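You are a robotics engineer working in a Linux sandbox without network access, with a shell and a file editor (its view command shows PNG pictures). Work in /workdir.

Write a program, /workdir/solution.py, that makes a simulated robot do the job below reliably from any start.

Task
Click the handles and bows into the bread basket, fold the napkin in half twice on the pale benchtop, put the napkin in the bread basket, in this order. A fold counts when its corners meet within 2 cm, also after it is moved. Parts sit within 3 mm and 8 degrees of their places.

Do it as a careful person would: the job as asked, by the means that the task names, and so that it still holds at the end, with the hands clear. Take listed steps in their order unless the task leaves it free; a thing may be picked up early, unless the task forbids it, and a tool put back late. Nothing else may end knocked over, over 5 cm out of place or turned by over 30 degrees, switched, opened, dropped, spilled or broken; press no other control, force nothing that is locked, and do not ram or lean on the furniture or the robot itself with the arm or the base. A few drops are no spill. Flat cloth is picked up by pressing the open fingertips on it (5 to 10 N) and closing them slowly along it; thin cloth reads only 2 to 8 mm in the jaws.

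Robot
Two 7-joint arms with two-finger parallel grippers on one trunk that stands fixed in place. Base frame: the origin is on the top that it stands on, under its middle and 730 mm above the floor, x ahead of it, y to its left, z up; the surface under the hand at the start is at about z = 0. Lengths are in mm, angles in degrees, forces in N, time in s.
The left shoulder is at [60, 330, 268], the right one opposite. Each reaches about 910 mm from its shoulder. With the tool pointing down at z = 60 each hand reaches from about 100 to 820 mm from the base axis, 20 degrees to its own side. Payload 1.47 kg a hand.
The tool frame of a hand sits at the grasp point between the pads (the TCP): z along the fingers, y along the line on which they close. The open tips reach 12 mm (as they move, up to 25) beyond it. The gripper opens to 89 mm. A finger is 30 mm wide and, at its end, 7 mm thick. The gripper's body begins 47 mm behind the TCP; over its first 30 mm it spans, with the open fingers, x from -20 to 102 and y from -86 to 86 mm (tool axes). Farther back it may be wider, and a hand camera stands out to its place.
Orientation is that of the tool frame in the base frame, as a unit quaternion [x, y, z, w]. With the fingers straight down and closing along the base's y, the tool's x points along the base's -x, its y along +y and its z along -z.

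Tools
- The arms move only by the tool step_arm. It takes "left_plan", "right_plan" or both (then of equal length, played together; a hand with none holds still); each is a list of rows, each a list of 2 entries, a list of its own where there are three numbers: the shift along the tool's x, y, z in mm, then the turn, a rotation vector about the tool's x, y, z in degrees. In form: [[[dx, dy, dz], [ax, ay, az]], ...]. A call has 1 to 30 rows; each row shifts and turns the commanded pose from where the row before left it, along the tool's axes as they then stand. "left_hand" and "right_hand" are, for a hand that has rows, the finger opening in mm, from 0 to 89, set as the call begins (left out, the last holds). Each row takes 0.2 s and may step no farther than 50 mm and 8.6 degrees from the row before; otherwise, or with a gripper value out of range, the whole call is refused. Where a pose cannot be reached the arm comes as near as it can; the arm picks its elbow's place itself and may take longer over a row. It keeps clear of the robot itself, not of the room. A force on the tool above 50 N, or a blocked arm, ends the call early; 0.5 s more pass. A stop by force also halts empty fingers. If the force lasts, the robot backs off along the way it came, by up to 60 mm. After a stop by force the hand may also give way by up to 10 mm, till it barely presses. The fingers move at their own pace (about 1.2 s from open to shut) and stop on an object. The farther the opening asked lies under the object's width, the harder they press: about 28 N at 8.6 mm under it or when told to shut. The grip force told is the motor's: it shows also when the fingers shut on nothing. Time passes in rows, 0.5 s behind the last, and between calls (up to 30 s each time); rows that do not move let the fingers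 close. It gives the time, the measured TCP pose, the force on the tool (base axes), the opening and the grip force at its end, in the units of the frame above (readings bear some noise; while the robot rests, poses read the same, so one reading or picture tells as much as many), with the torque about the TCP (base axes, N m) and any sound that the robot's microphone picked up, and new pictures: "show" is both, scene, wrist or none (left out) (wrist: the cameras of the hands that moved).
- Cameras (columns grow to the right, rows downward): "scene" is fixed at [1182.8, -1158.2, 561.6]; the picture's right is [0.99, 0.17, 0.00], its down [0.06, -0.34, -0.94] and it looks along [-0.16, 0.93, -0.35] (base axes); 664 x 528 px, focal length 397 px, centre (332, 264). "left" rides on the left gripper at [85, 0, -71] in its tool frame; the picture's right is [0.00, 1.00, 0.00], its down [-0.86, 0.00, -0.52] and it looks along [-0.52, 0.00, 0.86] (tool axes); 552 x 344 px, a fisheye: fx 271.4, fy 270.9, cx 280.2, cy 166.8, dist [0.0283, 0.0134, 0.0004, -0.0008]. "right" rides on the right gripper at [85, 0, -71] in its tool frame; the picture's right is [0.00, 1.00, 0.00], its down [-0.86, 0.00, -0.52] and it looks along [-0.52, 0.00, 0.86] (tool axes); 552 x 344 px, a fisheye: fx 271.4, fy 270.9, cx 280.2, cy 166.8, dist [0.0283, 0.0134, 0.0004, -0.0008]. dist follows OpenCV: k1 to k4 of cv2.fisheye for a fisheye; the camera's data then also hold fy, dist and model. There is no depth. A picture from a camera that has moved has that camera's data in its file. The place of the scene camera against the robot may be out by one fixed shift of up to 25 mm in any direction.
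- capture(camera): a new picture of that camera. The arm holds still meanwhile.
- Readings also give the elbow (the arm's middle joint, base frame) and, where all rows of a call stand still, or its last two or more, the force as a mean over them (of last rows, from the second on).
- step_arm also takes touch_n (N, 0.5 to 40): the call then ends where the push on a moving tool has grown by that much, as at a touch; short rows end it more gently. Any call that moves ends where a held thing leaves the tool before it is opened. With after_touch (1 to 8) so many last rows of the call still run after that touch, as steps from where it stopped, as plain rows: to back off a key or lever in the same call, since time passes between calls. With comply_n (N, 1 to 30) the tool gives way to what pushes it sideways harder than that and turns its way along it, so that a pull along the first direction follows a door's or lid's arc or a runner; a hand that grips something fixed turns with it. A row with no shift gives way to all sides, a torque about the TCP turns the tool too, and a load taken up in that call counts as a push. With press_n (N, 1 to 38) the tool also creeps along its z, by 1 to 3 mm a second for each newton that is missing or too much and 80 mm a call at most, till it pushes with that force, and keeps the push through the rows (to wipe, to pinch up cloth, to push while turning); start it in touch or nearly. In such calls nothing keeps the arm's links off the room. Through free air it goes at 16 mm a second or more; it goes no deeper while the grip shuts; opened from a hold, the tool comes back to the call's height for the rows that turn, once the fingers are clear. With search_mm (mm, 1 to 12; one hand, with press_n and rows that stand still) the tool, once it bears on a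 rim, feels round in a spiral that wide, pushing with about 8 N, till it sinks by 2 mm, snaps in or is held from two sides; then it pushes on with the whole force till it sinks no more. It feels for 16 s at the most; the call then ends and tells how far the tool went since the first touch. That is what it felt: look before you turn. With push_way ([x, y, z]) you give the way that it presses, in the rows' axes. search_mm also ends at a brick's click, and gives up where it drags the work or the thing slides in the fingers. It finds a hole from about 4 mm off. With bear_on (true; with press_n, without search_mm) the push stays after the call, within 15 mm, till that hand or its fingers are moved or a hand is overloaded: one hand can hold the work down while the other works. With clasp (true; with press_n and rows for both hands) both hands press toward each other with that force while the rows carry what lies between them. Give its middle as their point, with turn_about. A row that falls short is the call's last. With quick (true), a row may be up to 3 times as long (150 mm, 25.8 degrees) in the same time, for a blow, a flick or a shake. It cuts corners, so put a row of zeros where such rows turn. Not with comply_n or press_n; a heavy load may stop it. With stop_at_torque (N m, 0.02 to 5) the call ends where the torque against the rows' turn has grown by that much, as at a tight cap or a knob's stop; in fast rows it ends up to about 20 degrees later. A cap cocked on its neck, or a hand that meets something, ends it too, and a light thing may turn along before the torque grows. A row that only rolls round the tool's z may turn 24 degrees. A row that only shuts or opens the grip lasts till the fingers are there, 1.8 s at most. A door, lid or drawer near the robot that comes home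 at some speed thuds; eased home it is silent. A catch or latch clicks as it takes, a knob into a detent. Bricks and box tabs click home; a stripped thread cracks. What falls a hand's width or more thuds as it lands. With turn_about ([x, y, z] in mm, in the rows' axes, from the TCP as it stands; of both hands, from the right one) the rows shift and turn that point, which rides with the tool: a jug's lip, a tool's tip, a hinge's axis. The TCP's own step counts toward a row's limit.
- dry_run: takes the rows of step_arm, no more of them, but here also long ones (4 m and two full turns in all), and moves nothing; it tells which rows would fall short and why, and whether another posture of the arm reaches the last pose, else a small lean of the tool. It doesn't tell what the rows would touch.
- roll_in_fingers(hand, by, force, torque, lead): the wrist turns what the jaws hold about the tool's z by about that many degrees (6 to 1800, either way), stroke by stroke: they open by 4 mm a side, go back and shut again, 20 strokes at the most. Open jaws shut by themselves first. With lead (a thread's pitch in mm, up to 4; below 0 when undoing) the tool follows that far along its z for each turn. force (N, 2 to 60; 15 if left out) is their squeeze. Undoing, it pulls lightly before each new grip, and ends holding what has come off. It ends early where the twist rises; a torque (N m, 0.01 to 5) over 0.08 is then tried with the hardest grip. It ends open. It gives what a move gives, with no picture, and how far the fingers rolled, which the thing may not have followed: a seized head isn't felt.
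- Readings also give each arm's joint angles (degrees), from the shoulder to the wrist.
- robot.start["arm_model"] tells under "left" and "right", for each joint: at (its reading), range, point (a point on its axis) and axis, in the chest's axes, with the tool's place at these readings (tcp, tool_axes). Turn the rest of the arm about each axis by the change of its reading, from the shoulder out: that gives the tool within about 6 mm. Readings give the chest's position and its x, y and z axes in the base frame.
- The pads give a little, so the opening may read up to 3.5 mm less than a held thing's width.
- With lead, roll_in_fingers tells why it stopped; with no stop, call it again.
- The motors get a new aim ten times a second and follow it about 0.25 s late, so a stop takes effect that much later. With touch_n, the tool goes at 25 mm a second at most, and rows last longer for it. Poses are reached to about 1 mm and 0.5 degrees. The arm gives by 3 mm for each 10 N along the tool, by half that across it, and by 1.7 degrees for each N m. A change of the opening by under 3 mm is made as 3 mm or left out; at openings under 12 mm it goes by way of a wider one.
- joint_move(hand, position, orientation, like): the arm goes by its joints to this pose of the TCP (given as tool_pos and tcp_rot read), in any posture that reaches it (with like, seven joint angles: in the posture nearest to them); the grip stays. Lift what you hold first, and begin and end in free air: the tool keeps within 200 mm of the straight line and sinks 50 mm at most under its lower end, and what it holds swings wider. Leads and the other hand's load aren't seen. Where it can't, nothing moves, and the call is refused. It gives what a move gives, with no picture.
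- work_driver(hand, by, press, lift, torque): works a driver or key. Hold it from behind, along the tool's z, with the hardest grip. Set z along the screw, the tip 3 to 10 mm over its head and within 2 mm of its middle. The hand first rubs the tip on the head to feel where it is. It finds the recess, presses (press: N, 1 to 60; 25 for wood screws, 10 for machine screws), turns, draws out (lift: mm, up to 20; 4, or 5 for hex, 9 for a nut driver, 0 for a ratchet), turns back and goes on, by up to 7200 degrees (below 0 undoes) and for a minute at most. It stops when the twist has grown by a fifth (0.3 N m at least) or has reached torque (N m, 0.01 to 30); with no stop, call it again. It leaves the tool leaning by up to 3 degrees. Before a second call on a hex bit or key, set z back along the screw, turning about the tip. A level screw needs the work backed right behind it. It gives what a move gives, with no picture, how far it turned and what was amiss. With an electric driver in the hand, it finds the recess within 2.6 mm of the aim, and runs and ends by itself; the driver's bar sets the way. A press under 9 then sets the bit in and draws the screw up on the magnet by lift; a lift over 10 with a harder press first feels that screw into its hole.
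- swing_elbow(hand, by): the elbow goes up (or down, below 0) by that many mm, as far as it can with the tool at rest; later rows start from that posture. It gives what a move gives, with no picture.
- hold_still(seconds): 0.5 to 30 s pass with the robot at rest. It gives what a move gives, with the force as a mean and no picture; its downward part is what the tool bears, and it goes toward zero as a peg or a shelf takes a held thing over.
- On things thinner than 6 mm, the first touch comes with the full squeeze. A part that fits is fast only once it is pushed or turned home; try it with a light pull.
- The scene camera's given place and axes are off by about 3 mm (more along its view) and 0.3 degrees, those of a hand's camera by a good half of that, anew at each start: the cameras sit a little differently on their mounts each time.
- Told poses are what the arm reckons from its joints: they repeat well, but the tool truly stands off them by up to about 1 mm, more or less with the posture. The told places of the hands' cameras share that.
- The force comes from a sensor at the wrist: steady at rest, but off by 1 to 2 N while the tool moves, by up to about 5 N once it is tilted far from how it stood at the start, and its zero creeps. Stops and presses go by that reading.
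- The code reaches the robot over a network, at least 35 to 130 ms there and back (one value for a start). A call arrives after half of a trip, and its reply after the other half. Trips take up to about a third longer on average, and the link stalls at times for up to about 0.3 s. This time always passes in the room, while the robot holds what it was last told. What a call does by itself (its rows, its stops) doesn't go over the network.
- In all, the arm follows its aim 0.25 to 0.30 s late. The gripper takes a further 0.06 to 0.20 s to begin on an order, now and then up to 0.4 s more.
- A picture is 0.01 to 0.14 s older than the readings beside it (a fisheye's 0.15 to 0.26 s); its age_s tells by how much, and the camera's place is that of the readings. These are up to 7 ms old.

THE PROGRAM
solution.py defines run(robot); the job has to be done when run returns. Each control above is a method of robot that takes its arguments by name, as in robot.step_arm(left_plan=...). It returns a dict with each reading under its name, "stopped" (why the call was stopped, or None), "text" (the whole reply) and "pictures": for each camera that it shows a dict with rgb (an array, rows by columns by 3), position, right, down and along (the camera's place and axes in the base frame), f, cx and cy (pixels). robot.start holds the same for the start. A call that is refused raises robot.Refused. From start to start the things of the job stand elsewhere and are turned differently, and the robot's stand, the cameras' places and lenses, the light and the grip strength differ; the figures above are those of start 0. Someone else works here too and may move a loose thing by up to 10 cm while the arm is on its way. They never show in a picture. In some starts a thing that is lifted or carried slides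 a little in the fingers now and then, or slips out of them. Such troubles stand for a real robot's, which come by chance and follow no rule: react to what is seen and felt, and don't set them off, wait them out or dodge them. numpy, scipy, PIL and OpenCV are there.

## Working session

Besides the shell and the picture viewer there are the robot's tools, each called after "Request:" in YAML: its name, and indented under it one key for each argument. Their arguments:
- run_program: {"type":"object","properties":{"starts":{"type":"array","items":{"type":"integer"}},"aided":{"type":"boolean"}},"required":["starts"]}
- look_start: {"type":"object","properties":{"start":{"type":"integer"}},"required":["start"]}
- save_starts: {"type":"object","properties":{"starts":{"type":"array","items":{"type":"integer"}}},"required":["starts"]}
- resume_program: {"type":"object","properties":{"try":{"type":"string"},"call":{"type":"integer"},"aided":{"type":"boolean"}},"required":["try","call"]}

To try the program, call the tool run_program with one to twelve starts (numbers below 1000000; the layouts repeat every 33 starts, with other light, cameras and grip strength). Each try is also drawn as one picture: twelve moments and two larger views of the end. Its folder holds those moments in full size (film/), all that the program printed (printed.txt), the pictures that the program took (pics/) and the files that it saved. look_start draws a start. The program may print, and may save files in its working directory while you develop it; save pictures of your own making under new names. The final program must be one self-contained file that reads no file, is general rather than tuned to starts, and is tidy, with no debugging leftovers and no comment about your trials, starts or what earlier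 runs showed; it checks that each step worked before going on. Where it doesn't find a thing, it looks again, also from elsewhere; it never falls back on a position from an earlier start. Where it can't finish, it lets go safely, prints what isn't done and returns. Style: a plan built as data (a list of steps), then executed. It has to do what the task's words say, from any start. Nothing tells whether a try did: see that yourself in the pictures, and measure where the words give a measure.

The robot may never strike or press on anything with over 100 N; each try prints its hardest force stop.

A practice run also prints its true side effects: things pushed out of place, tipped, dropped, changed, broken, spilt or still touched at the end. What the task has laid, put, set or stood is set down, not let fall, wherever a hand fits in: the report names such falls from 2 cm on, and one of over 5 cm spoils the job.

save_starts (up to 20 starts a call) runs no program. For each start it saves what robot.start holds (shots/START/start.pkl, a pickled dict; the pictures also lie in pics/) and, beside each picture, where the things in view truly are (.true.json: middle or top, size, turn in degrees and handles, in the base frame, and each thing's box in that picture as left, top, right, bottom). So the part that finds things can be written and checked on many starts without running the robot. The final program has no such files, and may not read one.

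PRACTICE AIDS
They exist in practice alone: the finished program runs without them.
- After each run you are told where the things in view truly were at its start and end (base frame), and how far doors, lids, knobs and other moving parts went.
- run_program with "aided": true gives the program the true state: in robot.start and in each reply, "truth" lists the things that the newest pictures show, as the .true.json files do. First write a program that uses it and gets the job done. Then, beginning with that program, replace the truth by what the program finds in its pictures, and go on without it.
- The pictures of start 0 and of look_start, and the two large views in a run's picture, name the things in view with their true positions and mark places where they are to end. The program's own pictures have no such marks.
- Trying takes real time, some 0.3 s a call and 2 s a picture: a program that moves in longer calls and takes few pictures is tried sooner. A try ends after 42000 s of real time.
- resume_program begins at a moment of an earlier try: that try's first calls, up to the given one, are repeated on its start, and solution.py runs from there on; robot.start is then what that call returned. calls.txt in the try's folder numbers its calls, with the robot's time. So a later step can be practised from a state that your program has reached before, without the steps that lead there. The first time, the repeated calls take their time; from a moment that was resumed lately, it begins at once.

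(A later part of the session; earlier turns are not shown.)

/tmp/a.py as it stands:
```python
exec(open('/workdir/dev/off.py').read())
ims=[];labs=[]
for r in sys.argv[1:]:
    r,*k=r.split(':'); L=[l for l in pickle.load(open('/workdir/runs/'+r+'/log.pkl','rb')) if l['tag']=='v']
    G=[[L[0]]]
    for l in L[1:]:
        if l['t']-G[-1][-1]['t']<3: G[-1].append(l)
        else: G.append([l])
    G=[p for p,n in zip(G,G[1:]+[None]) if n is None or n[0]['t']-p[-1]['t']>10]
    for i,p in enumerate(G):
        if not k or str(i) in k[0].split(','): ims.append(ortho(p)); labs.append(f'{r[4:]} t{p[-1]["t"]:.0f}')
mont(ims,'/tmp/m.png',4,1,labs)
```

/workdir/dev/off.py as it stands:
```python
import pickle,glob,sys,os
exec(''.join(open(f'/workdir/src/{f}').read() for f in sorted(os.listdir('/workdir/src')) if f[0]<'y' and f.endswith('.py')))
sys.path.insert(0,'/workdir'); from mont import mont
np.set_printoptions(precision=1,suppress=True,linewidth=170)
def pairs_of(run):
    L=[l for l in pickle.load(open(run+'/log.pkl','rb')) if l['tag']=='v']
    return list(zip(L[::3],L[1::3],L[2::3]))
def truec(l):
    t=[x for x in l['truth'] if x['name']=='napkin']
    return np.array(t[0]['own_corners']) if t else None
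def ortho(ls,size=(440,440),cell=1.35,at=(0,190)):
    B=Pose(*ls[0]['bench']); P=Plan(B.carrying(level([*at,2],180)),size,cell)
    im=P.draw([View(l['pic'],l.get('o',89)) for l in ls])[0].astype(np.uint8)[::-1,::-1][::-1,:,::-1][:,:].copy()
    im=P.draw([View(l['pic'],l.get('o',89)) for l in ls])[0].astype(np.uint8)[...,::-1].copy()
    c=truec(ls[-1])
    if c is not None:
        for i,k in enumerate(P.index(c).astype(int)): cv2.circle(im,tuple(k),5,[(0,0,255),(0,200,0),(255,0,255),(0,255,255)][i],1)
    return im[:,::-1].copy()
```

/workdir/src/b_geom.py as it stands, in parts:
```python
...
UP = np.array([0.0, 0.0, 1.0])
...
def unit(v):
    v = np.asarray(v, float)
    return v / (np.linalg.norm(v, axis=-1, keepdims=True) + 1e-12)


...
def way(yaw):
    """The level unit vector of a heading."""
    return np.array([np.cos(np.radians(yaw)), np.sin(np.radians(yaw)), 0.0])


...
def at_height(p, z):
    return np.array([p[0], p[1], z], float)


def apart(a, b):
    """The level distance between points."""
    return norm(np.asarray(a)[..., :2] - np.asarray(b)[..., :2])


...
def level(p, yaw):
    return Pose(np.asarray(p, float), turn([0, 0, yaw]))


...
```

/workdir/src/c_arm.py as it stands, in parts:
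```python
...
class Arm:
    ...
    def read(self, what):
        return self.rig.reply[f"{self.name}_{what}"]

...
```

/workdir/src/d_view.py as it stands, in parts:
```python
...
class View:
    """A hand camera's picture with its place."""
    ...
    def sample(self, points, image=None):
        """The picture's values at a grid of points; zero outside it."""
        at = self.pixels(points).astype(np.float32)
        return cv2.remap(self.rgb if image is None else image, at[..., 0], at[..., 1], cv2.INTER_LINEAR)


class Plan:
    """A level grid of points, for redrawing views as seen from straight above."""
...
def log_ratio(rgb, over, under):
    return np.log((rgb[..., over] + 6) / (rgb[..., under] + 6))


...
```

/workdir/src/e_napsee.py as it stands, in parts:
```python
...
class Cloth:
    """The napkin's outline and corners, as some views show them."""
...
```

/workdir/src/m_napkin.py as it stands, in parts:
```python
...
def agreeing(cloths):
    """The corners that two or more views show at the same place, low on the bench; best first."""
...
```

Request:
run_program:
  starts: [2,14,17,20]
  aided: true

```text
start 2: the program ran to its end; ended at 318 s after 163 calls; force stops 0; side effects: none; picture: runs/037_start2/film.png
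truly, at the start (base frame, mm): rope handle middle [731.0, -373.0, 44.0], turned 126.0 degrees; rope handle middle [701.0, -332.0, 44.0], turned 126.0 degrees; twine bow middle [543.0, -222.0, 19.0], turned 71.0 degrees; twine bow middle [664.0, -223.0, 25.0], turned 126.0 degrees; twine bow middle [607.0, -160.0, 11.0], turned -169.0 degrees; napkin middle [341.0, -247.0, 12.0], its own corners [[486.0, -210.0, 1.0], [415.0, -236.0, 1.0], [180.0, -270.0, 1.0], [381.0, -323.0, 1.0]], 30% lying open; pale benchtop top [276.0, -247.0, 0.0], turned 135.0 degrees; bread basket top [187.0, 103.0, 5.0], turned 135.0 degrees; bread basket middle [187.0, 103.0, 23.0], turned 135.0 degrees; handle board middle [666.0, -284.0, 11.0], turned 126.0 degrees
truly, at the end (base frame, mm): rope handle middle [731.0, -373.0, 44.0], turned 126.0 degrees; rope handle middle [701.0, -332.0, 44.0], turned 126.0 degrees; twine bow middle [541.0, -216.0, 15.0], turned 65.0 degrees; twine bow middle [664.0, -223.0, 25.0], turned 126.0 degrees; twine bow middle [606.0, -162.0, 11.0], turned -154.0 degrees; napkin middle [492.0, -88.0, 11.0], its own corners [[452.0, -9.0, 3.0], [470.0, 0.0, 1.0], [560.0, -64.0, 2.0], [479.0, -48.0, 2.0]], 25% lying open; pale benchtop top [276.0, -247.0, 0.0], turned 135.0 degrees; bread basket top [187.0, 103.0, 5.0], turned 135.0 degrees; handle board middle [666.0, -284.0, 11.0], turned 126.0 degrees

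start 14: the program ran to its end; ended at 46 s after 20 calls; force stops 0; side effects: bb cloth on the floor; picture: runs/037_start14/film.png
truly, at the start (base frame, mm): rope handle middle [344.0, -665.0, 44.0], turned 103.0 degrees; rope handle middle [332.0, -616.0, 44.0], turned 103.0 degrees; twine bow middle [238.0, -565.0, 14.0], turned -91.0 degrees; twine bow middle [249.0, -427.0, 10.0], turned -38.0 degrees; twine bow middle [326.0, -433.0, 19.0], turned 169.0 degrees; napkin middle [72.0, -180.0, 13.0], its own corners [[213.0, -233.0, 9.0], [148.0, -230.0, 1.0], [-28.0, -67.0, 1.0], [51.0, -247.0, 1.0]], 30% lying open; pale benchtop top [70.0, -220.0, 0.0], turned 90.0 degrees; bread basket top [255.0, 90.0, 5.0], turned 90.0 degrees; bread basket middle [255.0, 90.0, 23.0], turned 90.0 degrees; lantern foot middle [-215.0, -665.0, 83.0], turned 90.0 degrees; handle board middle [319.0, -558.0, 11.0], turned 103.0 degrees
truly, at the end (base frame, mm): rope handle middle [344.0, -665.0, 44.0], turned 103.0 degrees; rope handle middle [332.0, -616.0, 44.0], turned 103.0 degrees; twine bow middle [238.0, -565.0, 14.0], turned -91.0 degrees; twine bow middle [249.0, -427.0, 10.0], turned -38.0 degrees; twine bow middle [326.0, -433.0, 19.0], turned 169.0 degrees; napkin middle [487.0, -320.0, -722.0], its own corners [[637.0, -222.0, -729.0], [390.0, -340.0, -729.0], [348.0, -268.0, -695.0], [553.0, -381.0, -719.0]], 29% lying open; pale benchtop top [70.0, -220.0, 0.0], turned 90.0 degrees; bread basket top [255.0, 90.0, 5.0], turned 90.0 degrees; handle board middle [319.0, -558.0, 11.0], turned 103.0 degrees

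start 17: the program ran to its end; ended at 70 s after 40 calls; force stops 0; side effects: none; picture: runs/037_start17/film.png
truly, at the start (base frame, mm): rope handle middle [399.0, -200.0, 44.0], turned 99.0 degrees; rope handle middle [392.0, -151.0, 44.0], turned 99.0 degrees; twine bow middle [305.0, 10.0, 19.0], turned 176.0 degrees; twine bow middle [409.0, -37.0, 25.0], turned 99.0 degrees; twine bow middle [418.0, 35.0, 19.0], turned 180.0 degrees; napkin middle [253.0, 190.0, 14.0], its own corners [[396.0, 155.0, 1.0], [322.0, 159.0, 1.0], [102.0, 259.0, 1.0], [259.0, 126.0, 1.0]], 31% lying open; pale benchtop top [120.0, 230.0, 0.0], turned 90.0 degrees; bread basket top [305.0, 540.0, 5.0], turned 90.0 degrees; bread basket middle [305.0, 540.0, 23.0], turned 90.0 degrees; handle board middle [382.0, -92.0, 11.0], turned 99.0 degrees
truly, at the end (base frame, mm): rope handle middle [399.0, -200.0, 44.0], turned 99.0 degrees; rope handle middle [392.0, -151.0, 44.0], turned 99.0 degrees; twine bow middle [305.0, 10.0, 19.0], turned 176.0 degrees; twine bow middle [409.0, -37.0, 25.0], turned 99.0 degrees; twine bow middle [418.0, 35.0, 19.0], turned 180.0 degrees; napkin middle [254.0, 215.0, 9.0], its own corners [[168.0, 94.0, 1.0], [298.0, 143.0, 1.0], [400.0, 330.0, 1.0], [344.0, 226.0, 10.0]], 30% lying open; pale benchtop top [120.0, 230.0, 0.0], turned 90.0 degrees; bread basket top [305.0, 540.0, 5.0], turned 90.0 degrees; handle board middle [382.0, -92.0, 11.0], turned 99.0 degrees; wound flower pot middle [-165.0, -65.0, 38.0], turned 90.0 degrees; bread basket middle [305.0, 540.0, 23.0], turned 90.0 degrees

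start 20: the program ran to its end; ended at 355 s after 169 calls; force stops 0; side effects: none; picture: runs/037_start20/film.png
truly, at the start (base frame, mm): rope handle middle [370.0, -499.0, 44.0], turned 86.0 degrees; rope handle middle [374.0, -449.0, 44.0], turned 86.0 degrees; twine bow middle [415.0, -258.0, 16.0], turned -160.0 degrees; twine bow middle [417.0, -341.0, 25.0], turned 86.0 degrees; twine bow middle [346.0, -246.0, 10.0], turned -64.0 degrees; napkin middle [241.0, -78.0, 14.0], its own corners [[370.0, -173.0, 1.0], [303.0, -131.0, 1.0], [110.0, 34.0, 1.0], [184.0, -138.0, 1.0]], 29% lying open; pale benchtop top [120.0, -70.0, 0.0], turned 90.0 degrees; bread basket top [305.0, 240.0, 5.0], turned 90.0 degrees; bread basket middle [305.0, 240.0, 23.0], turned 90.0 degrees; handle board middle [378.0, -389.0, 11.0], turned 86.0 degrees
truly, at the end (base frame, mm): rope handle middle [370.0, -499.0, 44.0], turned 86.0 degrees; rope handle middle [374.0, -449.0, 44.0], turned 86.0 degrees; twine bow middle [415.0, -258.0, 16.0], turned -160.0 degrees; twine bow middle [417.0, -341.0, 25.0], turned 86.0 degrees; twine bow middle [345.0, -246.0, 10.0], turned -59.0 degrees; napkin middle [278.0, 229.0, 14.0], its own corners [[361.0, 182.0, 6.0], [358.0, 185.0, 6.0], [342.0, 153.0, 6.0], [349.0, 155.0, 6.0]], 23% lying open; pale benchtop top [120.0, -70.0, 0.0], turned 90.0 degrees; bread basket top [305.0, 240.0, 5.0], turned 90.0 degrees; bread basket middle [305.0, 240.0, 23.0], turned 90.0 degrees
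```

```bash
cd /workdir; for s in 2 14 17 20; do echo "== $s"; cut -c1-200 runs/037_start$s/log.txt; done; python3 /tmp/a.py 037_start2 037_start20 037_start17:1
```

```text
== 2
  NAP t20 [[-122,225,1],[-91,294,1],[52,484,1],[-128,379,1]] d[76,312,154,237,93,208] area 0.31 rect [126. 296.]
   seen [('c2:3', 0.987), ('c3:3', 0.983), ('c0:2', 0.962), ('c0:79', 0.92)]
   pinch r c3:28 [-100.  379.] 2.2
   seen [('c3:4', 0.952), ('c0:25', 0.901), ('c2:131', 0.921)]
   tail 2 hand [-100.  335.] t71 [[-88,68,1],[45,-14,-1],[-10,97,1],[-118,334,1]] d[156,84,268,124,384,260]
   pinch l c0:6 [-83.  66.] 1.9
  NAP t124 [[98,201,8],[185,196,11],[-84,112,4],[-172,320,1]] d[87,203,295,281,378,226] area 0.63 rect [309. 246.]
   seen [('c2:3', 0.969), ('c1:7', 0.913), ('c3:2', 0.942)]
   pinch r c2:29 [-68. 136.] 1.9
   seen [('c1:3', 0.967), ('c2:2', 0.946), ('c0:57', 0.906)]
   tail 2 hand [-99. 335.] t168 [[98,-6,1],[-114,73,1],[-118,337,2],[45,126,1]] d[226,405,142,264,168,267]
   pinch l c1:26 [-92.  88.] 1.9
  NAP t212 [[134,61,1],[136,285,2],[-148,293,19],[-107,147,1]] d[224,366,257,285,280,153] area 0.85 rect [308. 270.]
   seen [('c1:37', 0.941), ('c2:60', 0.906)]
   no way
done: spread the napkin
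   pinch l c0:117 [ 98. 172.] 1.9
   pinch r c3:61 [-141.  198.] 1.9
  NAP t276 [[172,118,1],[143,126,1],[-162,97,1],[-139,102,7]] d[30,334,311,306,283,25] area 0.51 rect [324. 154.]
done: fold the napkin in half
   pinch r c1:142 [  2. 143.] 3.3
  NAP t318 [[44,107,3],[37,88,1],[-71,70,2],[-3,116,2]] d[20,121,47,110,49,83] area 0.28 rect [180. 172.]
setback (fold it in half again): the napkin measures [180. 172.] and is not folded square
LEFT ['fold it in half again', 'lay it in the basket'] 317.6
== 14
  NAP t10 [[-13,257,9],[-10,322,1],[153,498,1],[-27,419,1]] d[66,293,163,240,98,197] area 0.32 rect [135. 298.]
   seen [('c2:2', 0.988), ('c0:2', 0.958), ('c3:3', 0.972)]
   pinch l c1:54 [ 44. 318.] 1.1
   !! step_arm 46.2 stopped in row 30 (left hand): the held thing left the tool; the commanded pose is now the measured one
setback (spread the napkin): the napkin has left the fingers
LEFT ['spread the napkin', 'fold the napkin in half', 'fold it in half again', 'lay it in the basket'] 46.2
== 17
  NAP t12 [[-75,124,1],[-71,198,1],[29,418,1],[-104,261,1]] d[74,312,140,242,71,206] area 0.32 rect [124. 298.]
   seen [('c2:4', 0.983), ('c0:2', 0.965), ('c3:2', 0.945)]
   bad pinch 9.9
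   bad pinch 8.7
   pinch r c0:31 [-54. 147.] 3.3
setback (spread the napkin): the napkin is not in view
LEFT ['spread the napkin', 'fold the napkin in half', 'fold it in half again', 'lay it in the basket'] 70.3
== 20
  NAP t11 [[-103,150,1],[-61,217,1],[104,410,1],[-68,336,1]] d[79,332,189,254,119,187] area 0.31 rect [117. 312.]
   seen [('c3:3', 0.984), ('c0:2', 0.971)]
   pinch l c3:27 [-42. 344.] 1.9
   seen [('c2:41', 0.908)]
   tail 2 hand [ 99. 334.] t54 [[0,115,1],[-34,-12,-1],[67,71,1],[121,334,1]] d[131,80,250,131,379,268]
   pinch r c2:17 [70. 54.] 2.5
  NAP t105 [[50,132,1],[-167,314,1],[-103,223,3],[177,320,1]] d[283,178,227,111,344,296] area 0.64 rect [315. 255.]
   seen [('c0:2', 0.981), ('c1:34', 0.904), ('c1:79', 0.913)]
   pinch l c0:31 [ 34. 159.] 1.9
   seen [('c1:38', 0.926), ('c0:12', 0.917)]
   tail 2 hand [ 99. 335.] t147 [[117,340,5],[18,88,1],[-66,160,28],[42,231,1]] d[271,258,132,114,145,132]
   pinch r c1:9 [27. 87.] 3.1
  NAP t197 [[162,301,2],[-127,330,1],[-161,114,2],[149,100,1]] d[290,373,201,219,359,310] area 0.82 rect [318. 253.]
   seen [('c2:3', 0.968), ('c3:2', 0.983), ('c1:27', 0.934)]
done: spread the napkin
   pinch l c0:61 [121. 256.] 1.9
   pinch r c1:63 [-119.  268.] 1.9
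  NAP t264 [[160,90,1],[-136,78,12],[-157,64,15],[157,62,1]] d[296,318,28,25,294,314] area 0.54 rect [321. 160.]
done: fold the napkin in half
   pinch l c1:149 [ -1. 143.] 2.8
  NAP t299 [[41,100,2],[32,96,1],[17,66,1],[36,78,8]] d[10,42,23,34,20,24] area 0.29 rect [171. 165.]
done: fold it in half again
   bad pinch 8.7
   pinch r c2:144 [-109.  136.] 2.8
  NAP t355 [[252,159,6],[255,162,6],[223,178,6],[225,171,6]] d[4,35,30,36,31,7] area 0.26 rect [169. 158.]
done: lay it in the basket
LEFT [] 355.2
```

View /tmp/m.png

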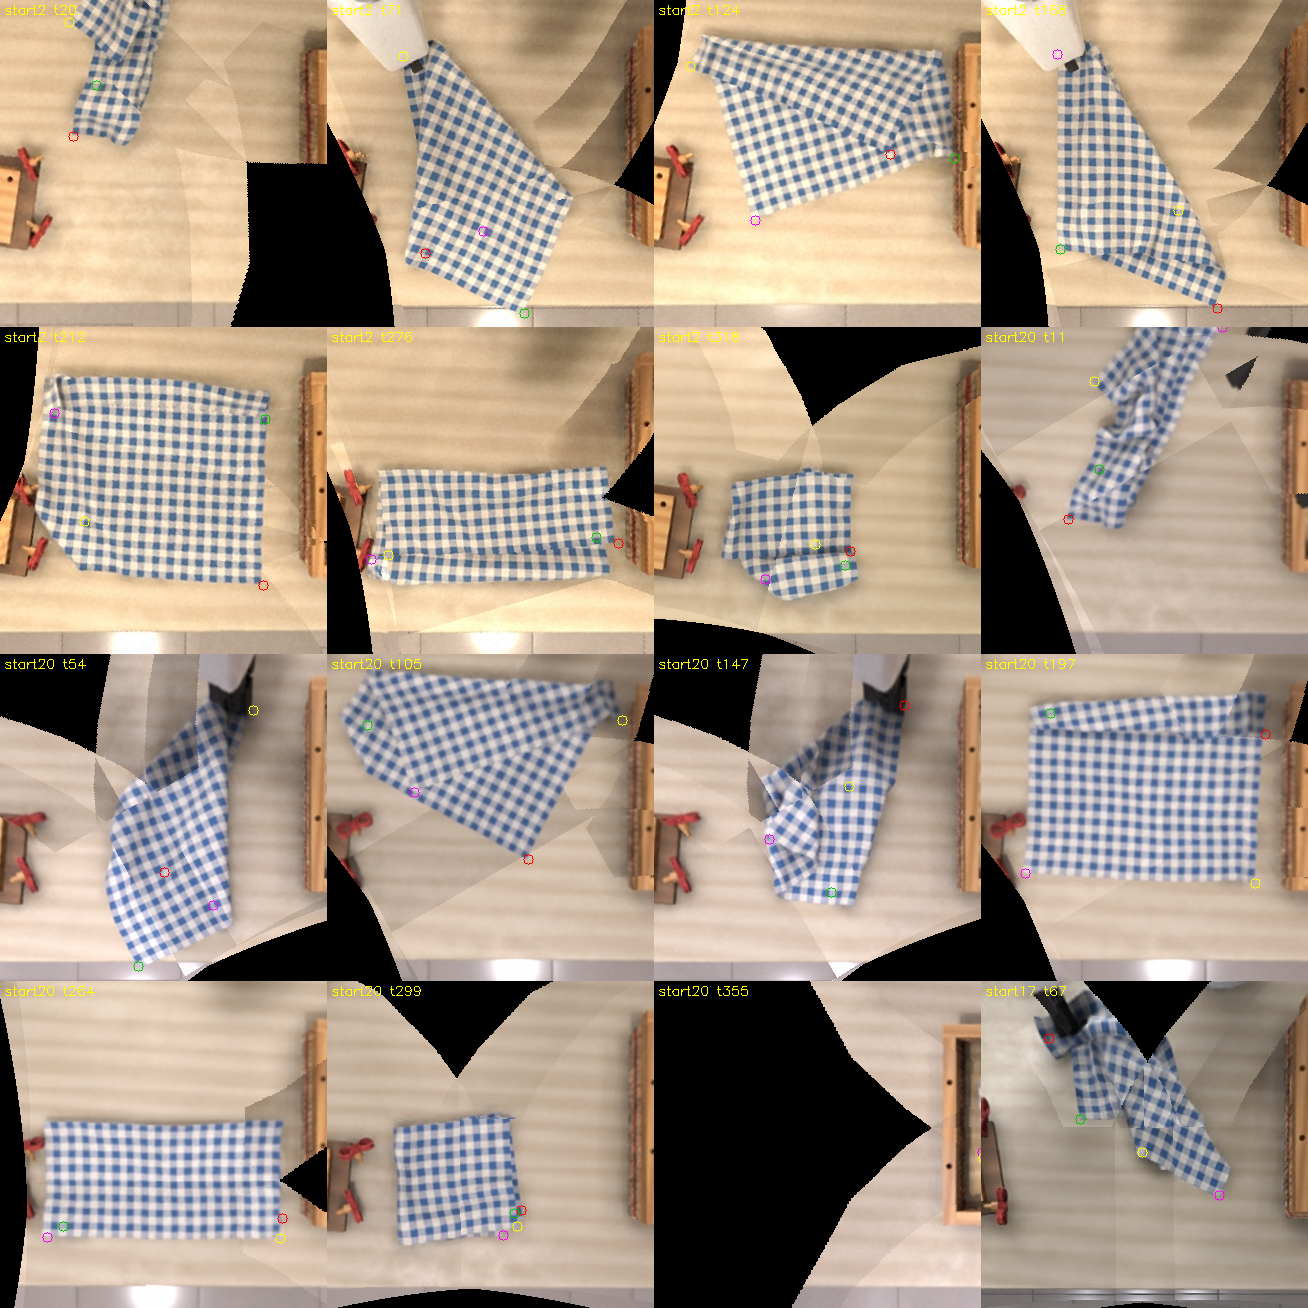

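```bash
cd /workdir
ls -l --time-style=full-iso runs/037_start*/log.txt | awk '{print $7,$9}'
cat > /tmp/t.py <<'EOF'
exec(open('/workdir/dev/off.py').read())
def height(views,p,radius=14):
    patch=Plan(level(at_height(p,0),0),(2*radius,2*radius),1.0).points
    zs=np.arange(-4,40,0.5); sc=[]
    for z in zs:
        ims=[log_ratio(v.sample(patch+z*UP),2,0).ravel() for v in views if v.sample(patch+z*UP,v.free).min()>0.9]
        ims=[unit(i-i.mean()) for i in ims]
        sc.append(np.mean([a@b for a,b in itertools.combinations(ims,2)]) if len(ims)>1 else -1)
    return zs[np.argmax(sc)],max(sc)
rows=[]
for r in sorted(glob.glob('/workdir/runs/03[3-7]_*')):
    if not os.path.exists(r+'/log.pkl'): continue
    L=[l for l in pickle.load(open(r+'/log.pkl','rb')) if l['tag']=='v']
    G=[[L[0]]]
    for l in L[1:]:
        if l['t']-G[-1][-1]['t']<3: G[-1].append(l)
        else: G.append([l])
    for g in G:
        c=truec(g[-1])
        if len(g)!=3 or c is None: continue
        V=[View(l['pic'],l.get('o',89)) for l in g]; fr=level(at_height(c.mean(0),0),0)
        try: cs=agreeing([Cloth([v],fr) for v in V])
        except Setback: continue
        for k in cs:
            d=apart(c,k.p); h=[height(V,k.p+x*way(k.inward)) for x in (22,40)]
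            rows.append((r[-12:],g[0]['t']<25,int(d.argmin()),d.min(),k.score,h[0][0],h[1][0],h[0][1]))
pickle.dump(rows,open('/tmp/rows.pkl','wb'))
for r in rows:
    if r[1]: print(r[0],f'c{r[2]}:{r[3]:.0f} s{r[4]:.3f} h {r[5]} {r[6]} {r[7]:.2f}',end=' | ')
A=np.array([r[3:] for r in rows if not r[1]]); t=A[:,0]<8
print('\ntrue',t.sum(),np.percentile(A[t,1:],[10,25,50,75,90],axis=0).round(3).tolist()); f=A[:,0]>15; print('false',f.sum(),np.percentile(A[f,1:],[10,25,50,75,90],axis=0).round(3).tolist())
EOF
time python3 /tmp/t.py
```

```text
16:15:55.044197284 runs/037_start14/log.txt
16:18:32.980576971 runs/037_start17/log.txt
16:32:44.136234166 runs/037_start2/log.txt
16:37:13.824244023 runs/037_start20/log.txt
/034_start13 c2:3 s0.986 h 3.0 3.0 0.99 | /034_start13 c0:2 s0.959 h 8.0 30.0 0.72 | /034_start13 c3:6 s0.948 h 10.5 21.5 0.90 | /034_start14 c2:0 s0.987 h -2.0 -2.0 0.99 | /034_start14 c0:3 s0.967 h 7.5 24.0 0.92 | /034_start14 c3:3 s0.973 h -0.5 7.0 0.97 | /034_start14 c0:73 s0.917 h 27.0 31.0 0.81 | /034_start14 c2:2 s0.984 h 1.0 0.5 0.99 | /034_start14 c3:2 s0.972 h 2.5 11.0 0.74 | /034_start17 c2:2 s0.986 h 3.5 2.0 0.97 | /034_start17 c0:3 s0.969 h 2.0 27.0 0.61 | /034_start17 c3:3 s0.945 h 5.0 13.5 0.95 | s/034_start2 c2:5 s0.987 h 1.0 1.5 0.99 | s/034_start2 c3:2 s0.983 h 0.0 0.5 0.98 | s/034_start2 c0:3 s0.964 h 4.5 22.0 0.80 | s/034_start2 c0:76 s0.919 h 20.5 27.5 0.83 | /035_start13 c2:4 s0.986 h 3.0 3.5 0.99 | /035_start13 c0:3 s0.960 h 7.5 29.0 0.69 | /035_start13 c3:6 s0.959 h 10.0 20.5 0.91 | /035_start14 c2:2 s0.986 h 0.5 0.5 0.98 | /035_start14 c3:2 s0.972 h 2.0 10.5 0.94 | /035_start14 c0:2 s0.948 h 10.0 27.0 0.85 | /035_start14 c0:71 s0.909 h 29.5 33.5 0.76 | /035_start17 c2:2 s0.984 h 4.0 3.0 0.98 | /035_start17 c0:3 s0.967 h 5.0 30.0 0.59 |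 /035_start17 c3:4 s0.943 h 6.5 16.0 0.94 | s/035_start2 c2:5 s0.985 h 0.5 1.5 0.97 | s/035_start2 c3:2 s0.983 h -0.5 -0.5 0.98 | s/035_start2 c0:3 s0.963 h 3.5 21.5 0.82 | s/035_start2 c0:80 s0.922 h 19.5 26.5 0.82 | /035_start20 c3:4 s0.985 h 5.0 25.5 0.98 | /035_start20 c2:15 s0.959 h -4.0 9.5 -1.00 | /035_start20 c0:3 s0.977 h 4.5 20.5 0.90 | s/035_start4 c2:3 s0.980 h 0.5 0.0 0.99 | s/035_start4 c0:2 s0.955 h 2.5 31.0 0.64 | s/035_start4 c2:71 s0.923 h 21.5 18.5 0.91 | s/035_start4 c2:115 s0.956 h 9.5 13.5 0.73 | s/035_start4 c0:56 s0.909 h 16.0 39.5 0.73 | /036_start17 c2:3 s0.986 h 3.5 2.5 0.99 | /036_start17 c0:3 s0.966 h 3.5 28.5 0.68 | /036_start17 c3:3 s0.943 h 5.5 15.0 0.93 | s/036_start2 c2:4 s0.986 h 2.0 3.5 0.98 | s/036_start2 c3:2 s0.984 h 1.0 1.5 0.97 | s/036_start2 c0:3 s0.964 h 5.5 23.5 0.81 | s/036_start2 c0:79 s0.919 h 20.5 27.5 0.82 | /036_start20 c3:4 s0.985 h 4.5 25.5 0.98 | /036_start20 c0:2 s0.976 h 4.0 21.0 0.89 | s/036_start4 c2:4 s0.980 h 0.5 0.0 0.98 | s/036_start4 c0:2 s0.956 h 1.5 32.0 0.64 | s/036_start4 c2:71 s0.922 h 22.0 19.5 0.90 | s/036_start4 c2:115 s0.956 h 9.5 12.5 0.76 | s/036_start4 c0:56 s0.904 h 15.5 39.5 0.71 | /037_start14 c2:0 s0.987 h -2.0 -2.0 0.99 | /037_start14 c0:3 s0.967 h 7.5 24.0 0.92 | /037_start14 c3:3 s0.973 h -0.5 7.0 0.97 | /037_start14 c0:73 s0.917 h 27.0 31.0 0.81 | /037_start17 c2:2 s0.984 h 3.5 2.5 0.97 | /037_start17 c0:3 s0.967 h 3.5 27.5 0.60 | /037_start17 c3:3 s0.945 h 5.5 14.0 0.94 | s/037_start2 c2:4 s0.986 h 2.0 3.5 0.98 | s/037_start2 c3:2 s0.984 h 1.0 1.5 0.97 | s/037_start2 c0:3 s0.964 h 5.5 23.5 0.81 | s/037_start2 c0:79 s0.919 h 20.5 27.5 0.82 | /037_start20 c3:4 s0.985 h 3.0 25.0 0.98 | /037_start20 c0:2 s0.975 h 3.0 20.0 0.88 | /037_start20 c0:77 s0.922 h 24.0 28.5 0.71 | 
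true 117 [[0.935, -0.5, -0.2, 0.874], [0.957, 0.5, 1.0, 0.94], [0.973, 2.5, 3.5, 0.967], [0.978, 5.0, 6.0, 0.984], [0.983, 7.2, 10.2, 0.991]]
false 90 [[0.908, 3.0, 1.5, 0.805], [0.915, 5.125, 3.625, 0.88], [0.933, 9.25, 8.25, 0.923], [0.95, 13.5, 15.5, 0.961], [0.964, 18.55, 19.0, 0.978]]
real	3m54.018s
user	3m50.494s
sys	0m1.962s
```

```bash
cd /workdir && ls && wc -l src/*.py dev/*.py
```

```text
__pycache__
cam.py
dev
last.sh
lp.sh
mk.sh
mont.py
pics
pio.py
runs
shots
solution.py
src
start0
tab.py
v
    13 src/a_head.py
    98 src/b_geom.py
   330 src/c_arm.py
    98 src/d_view.py
    90 src/e_napsee.py
   331 src/m_napkin.py
    42 src/x_steps.py
    29 dev/c1.py
    24 dev/c2.py
    23 dev/c3.py
    49 dev/cl.py
    63 dev/dbg.py
    20 dev/e1.py
    21 dev/e2.py
    14 dev/e3.py
    15 dev/e4.py
    20 dev/e5.py
    23 dev/e6.py
    14 dev/f1.py
    20 dev/f2.py
    10 dev/f3.py
    15 dev/f4.py
    13 dev/f5.py
    32 dev/g1.py
     5 dev/g2.py
    28 dev/g3.py
    96 dev/kin.py
    81 dev/lib0.py
    29 dev/m1.py
    29 dev/m2.py
    28 dev/m3.py
    35 dev/mock.py
    25 dev/nlog.py
    18 dev/off.py
   372 dev/old_napkin.py
    18 dev/ts.py
  2171 total
```

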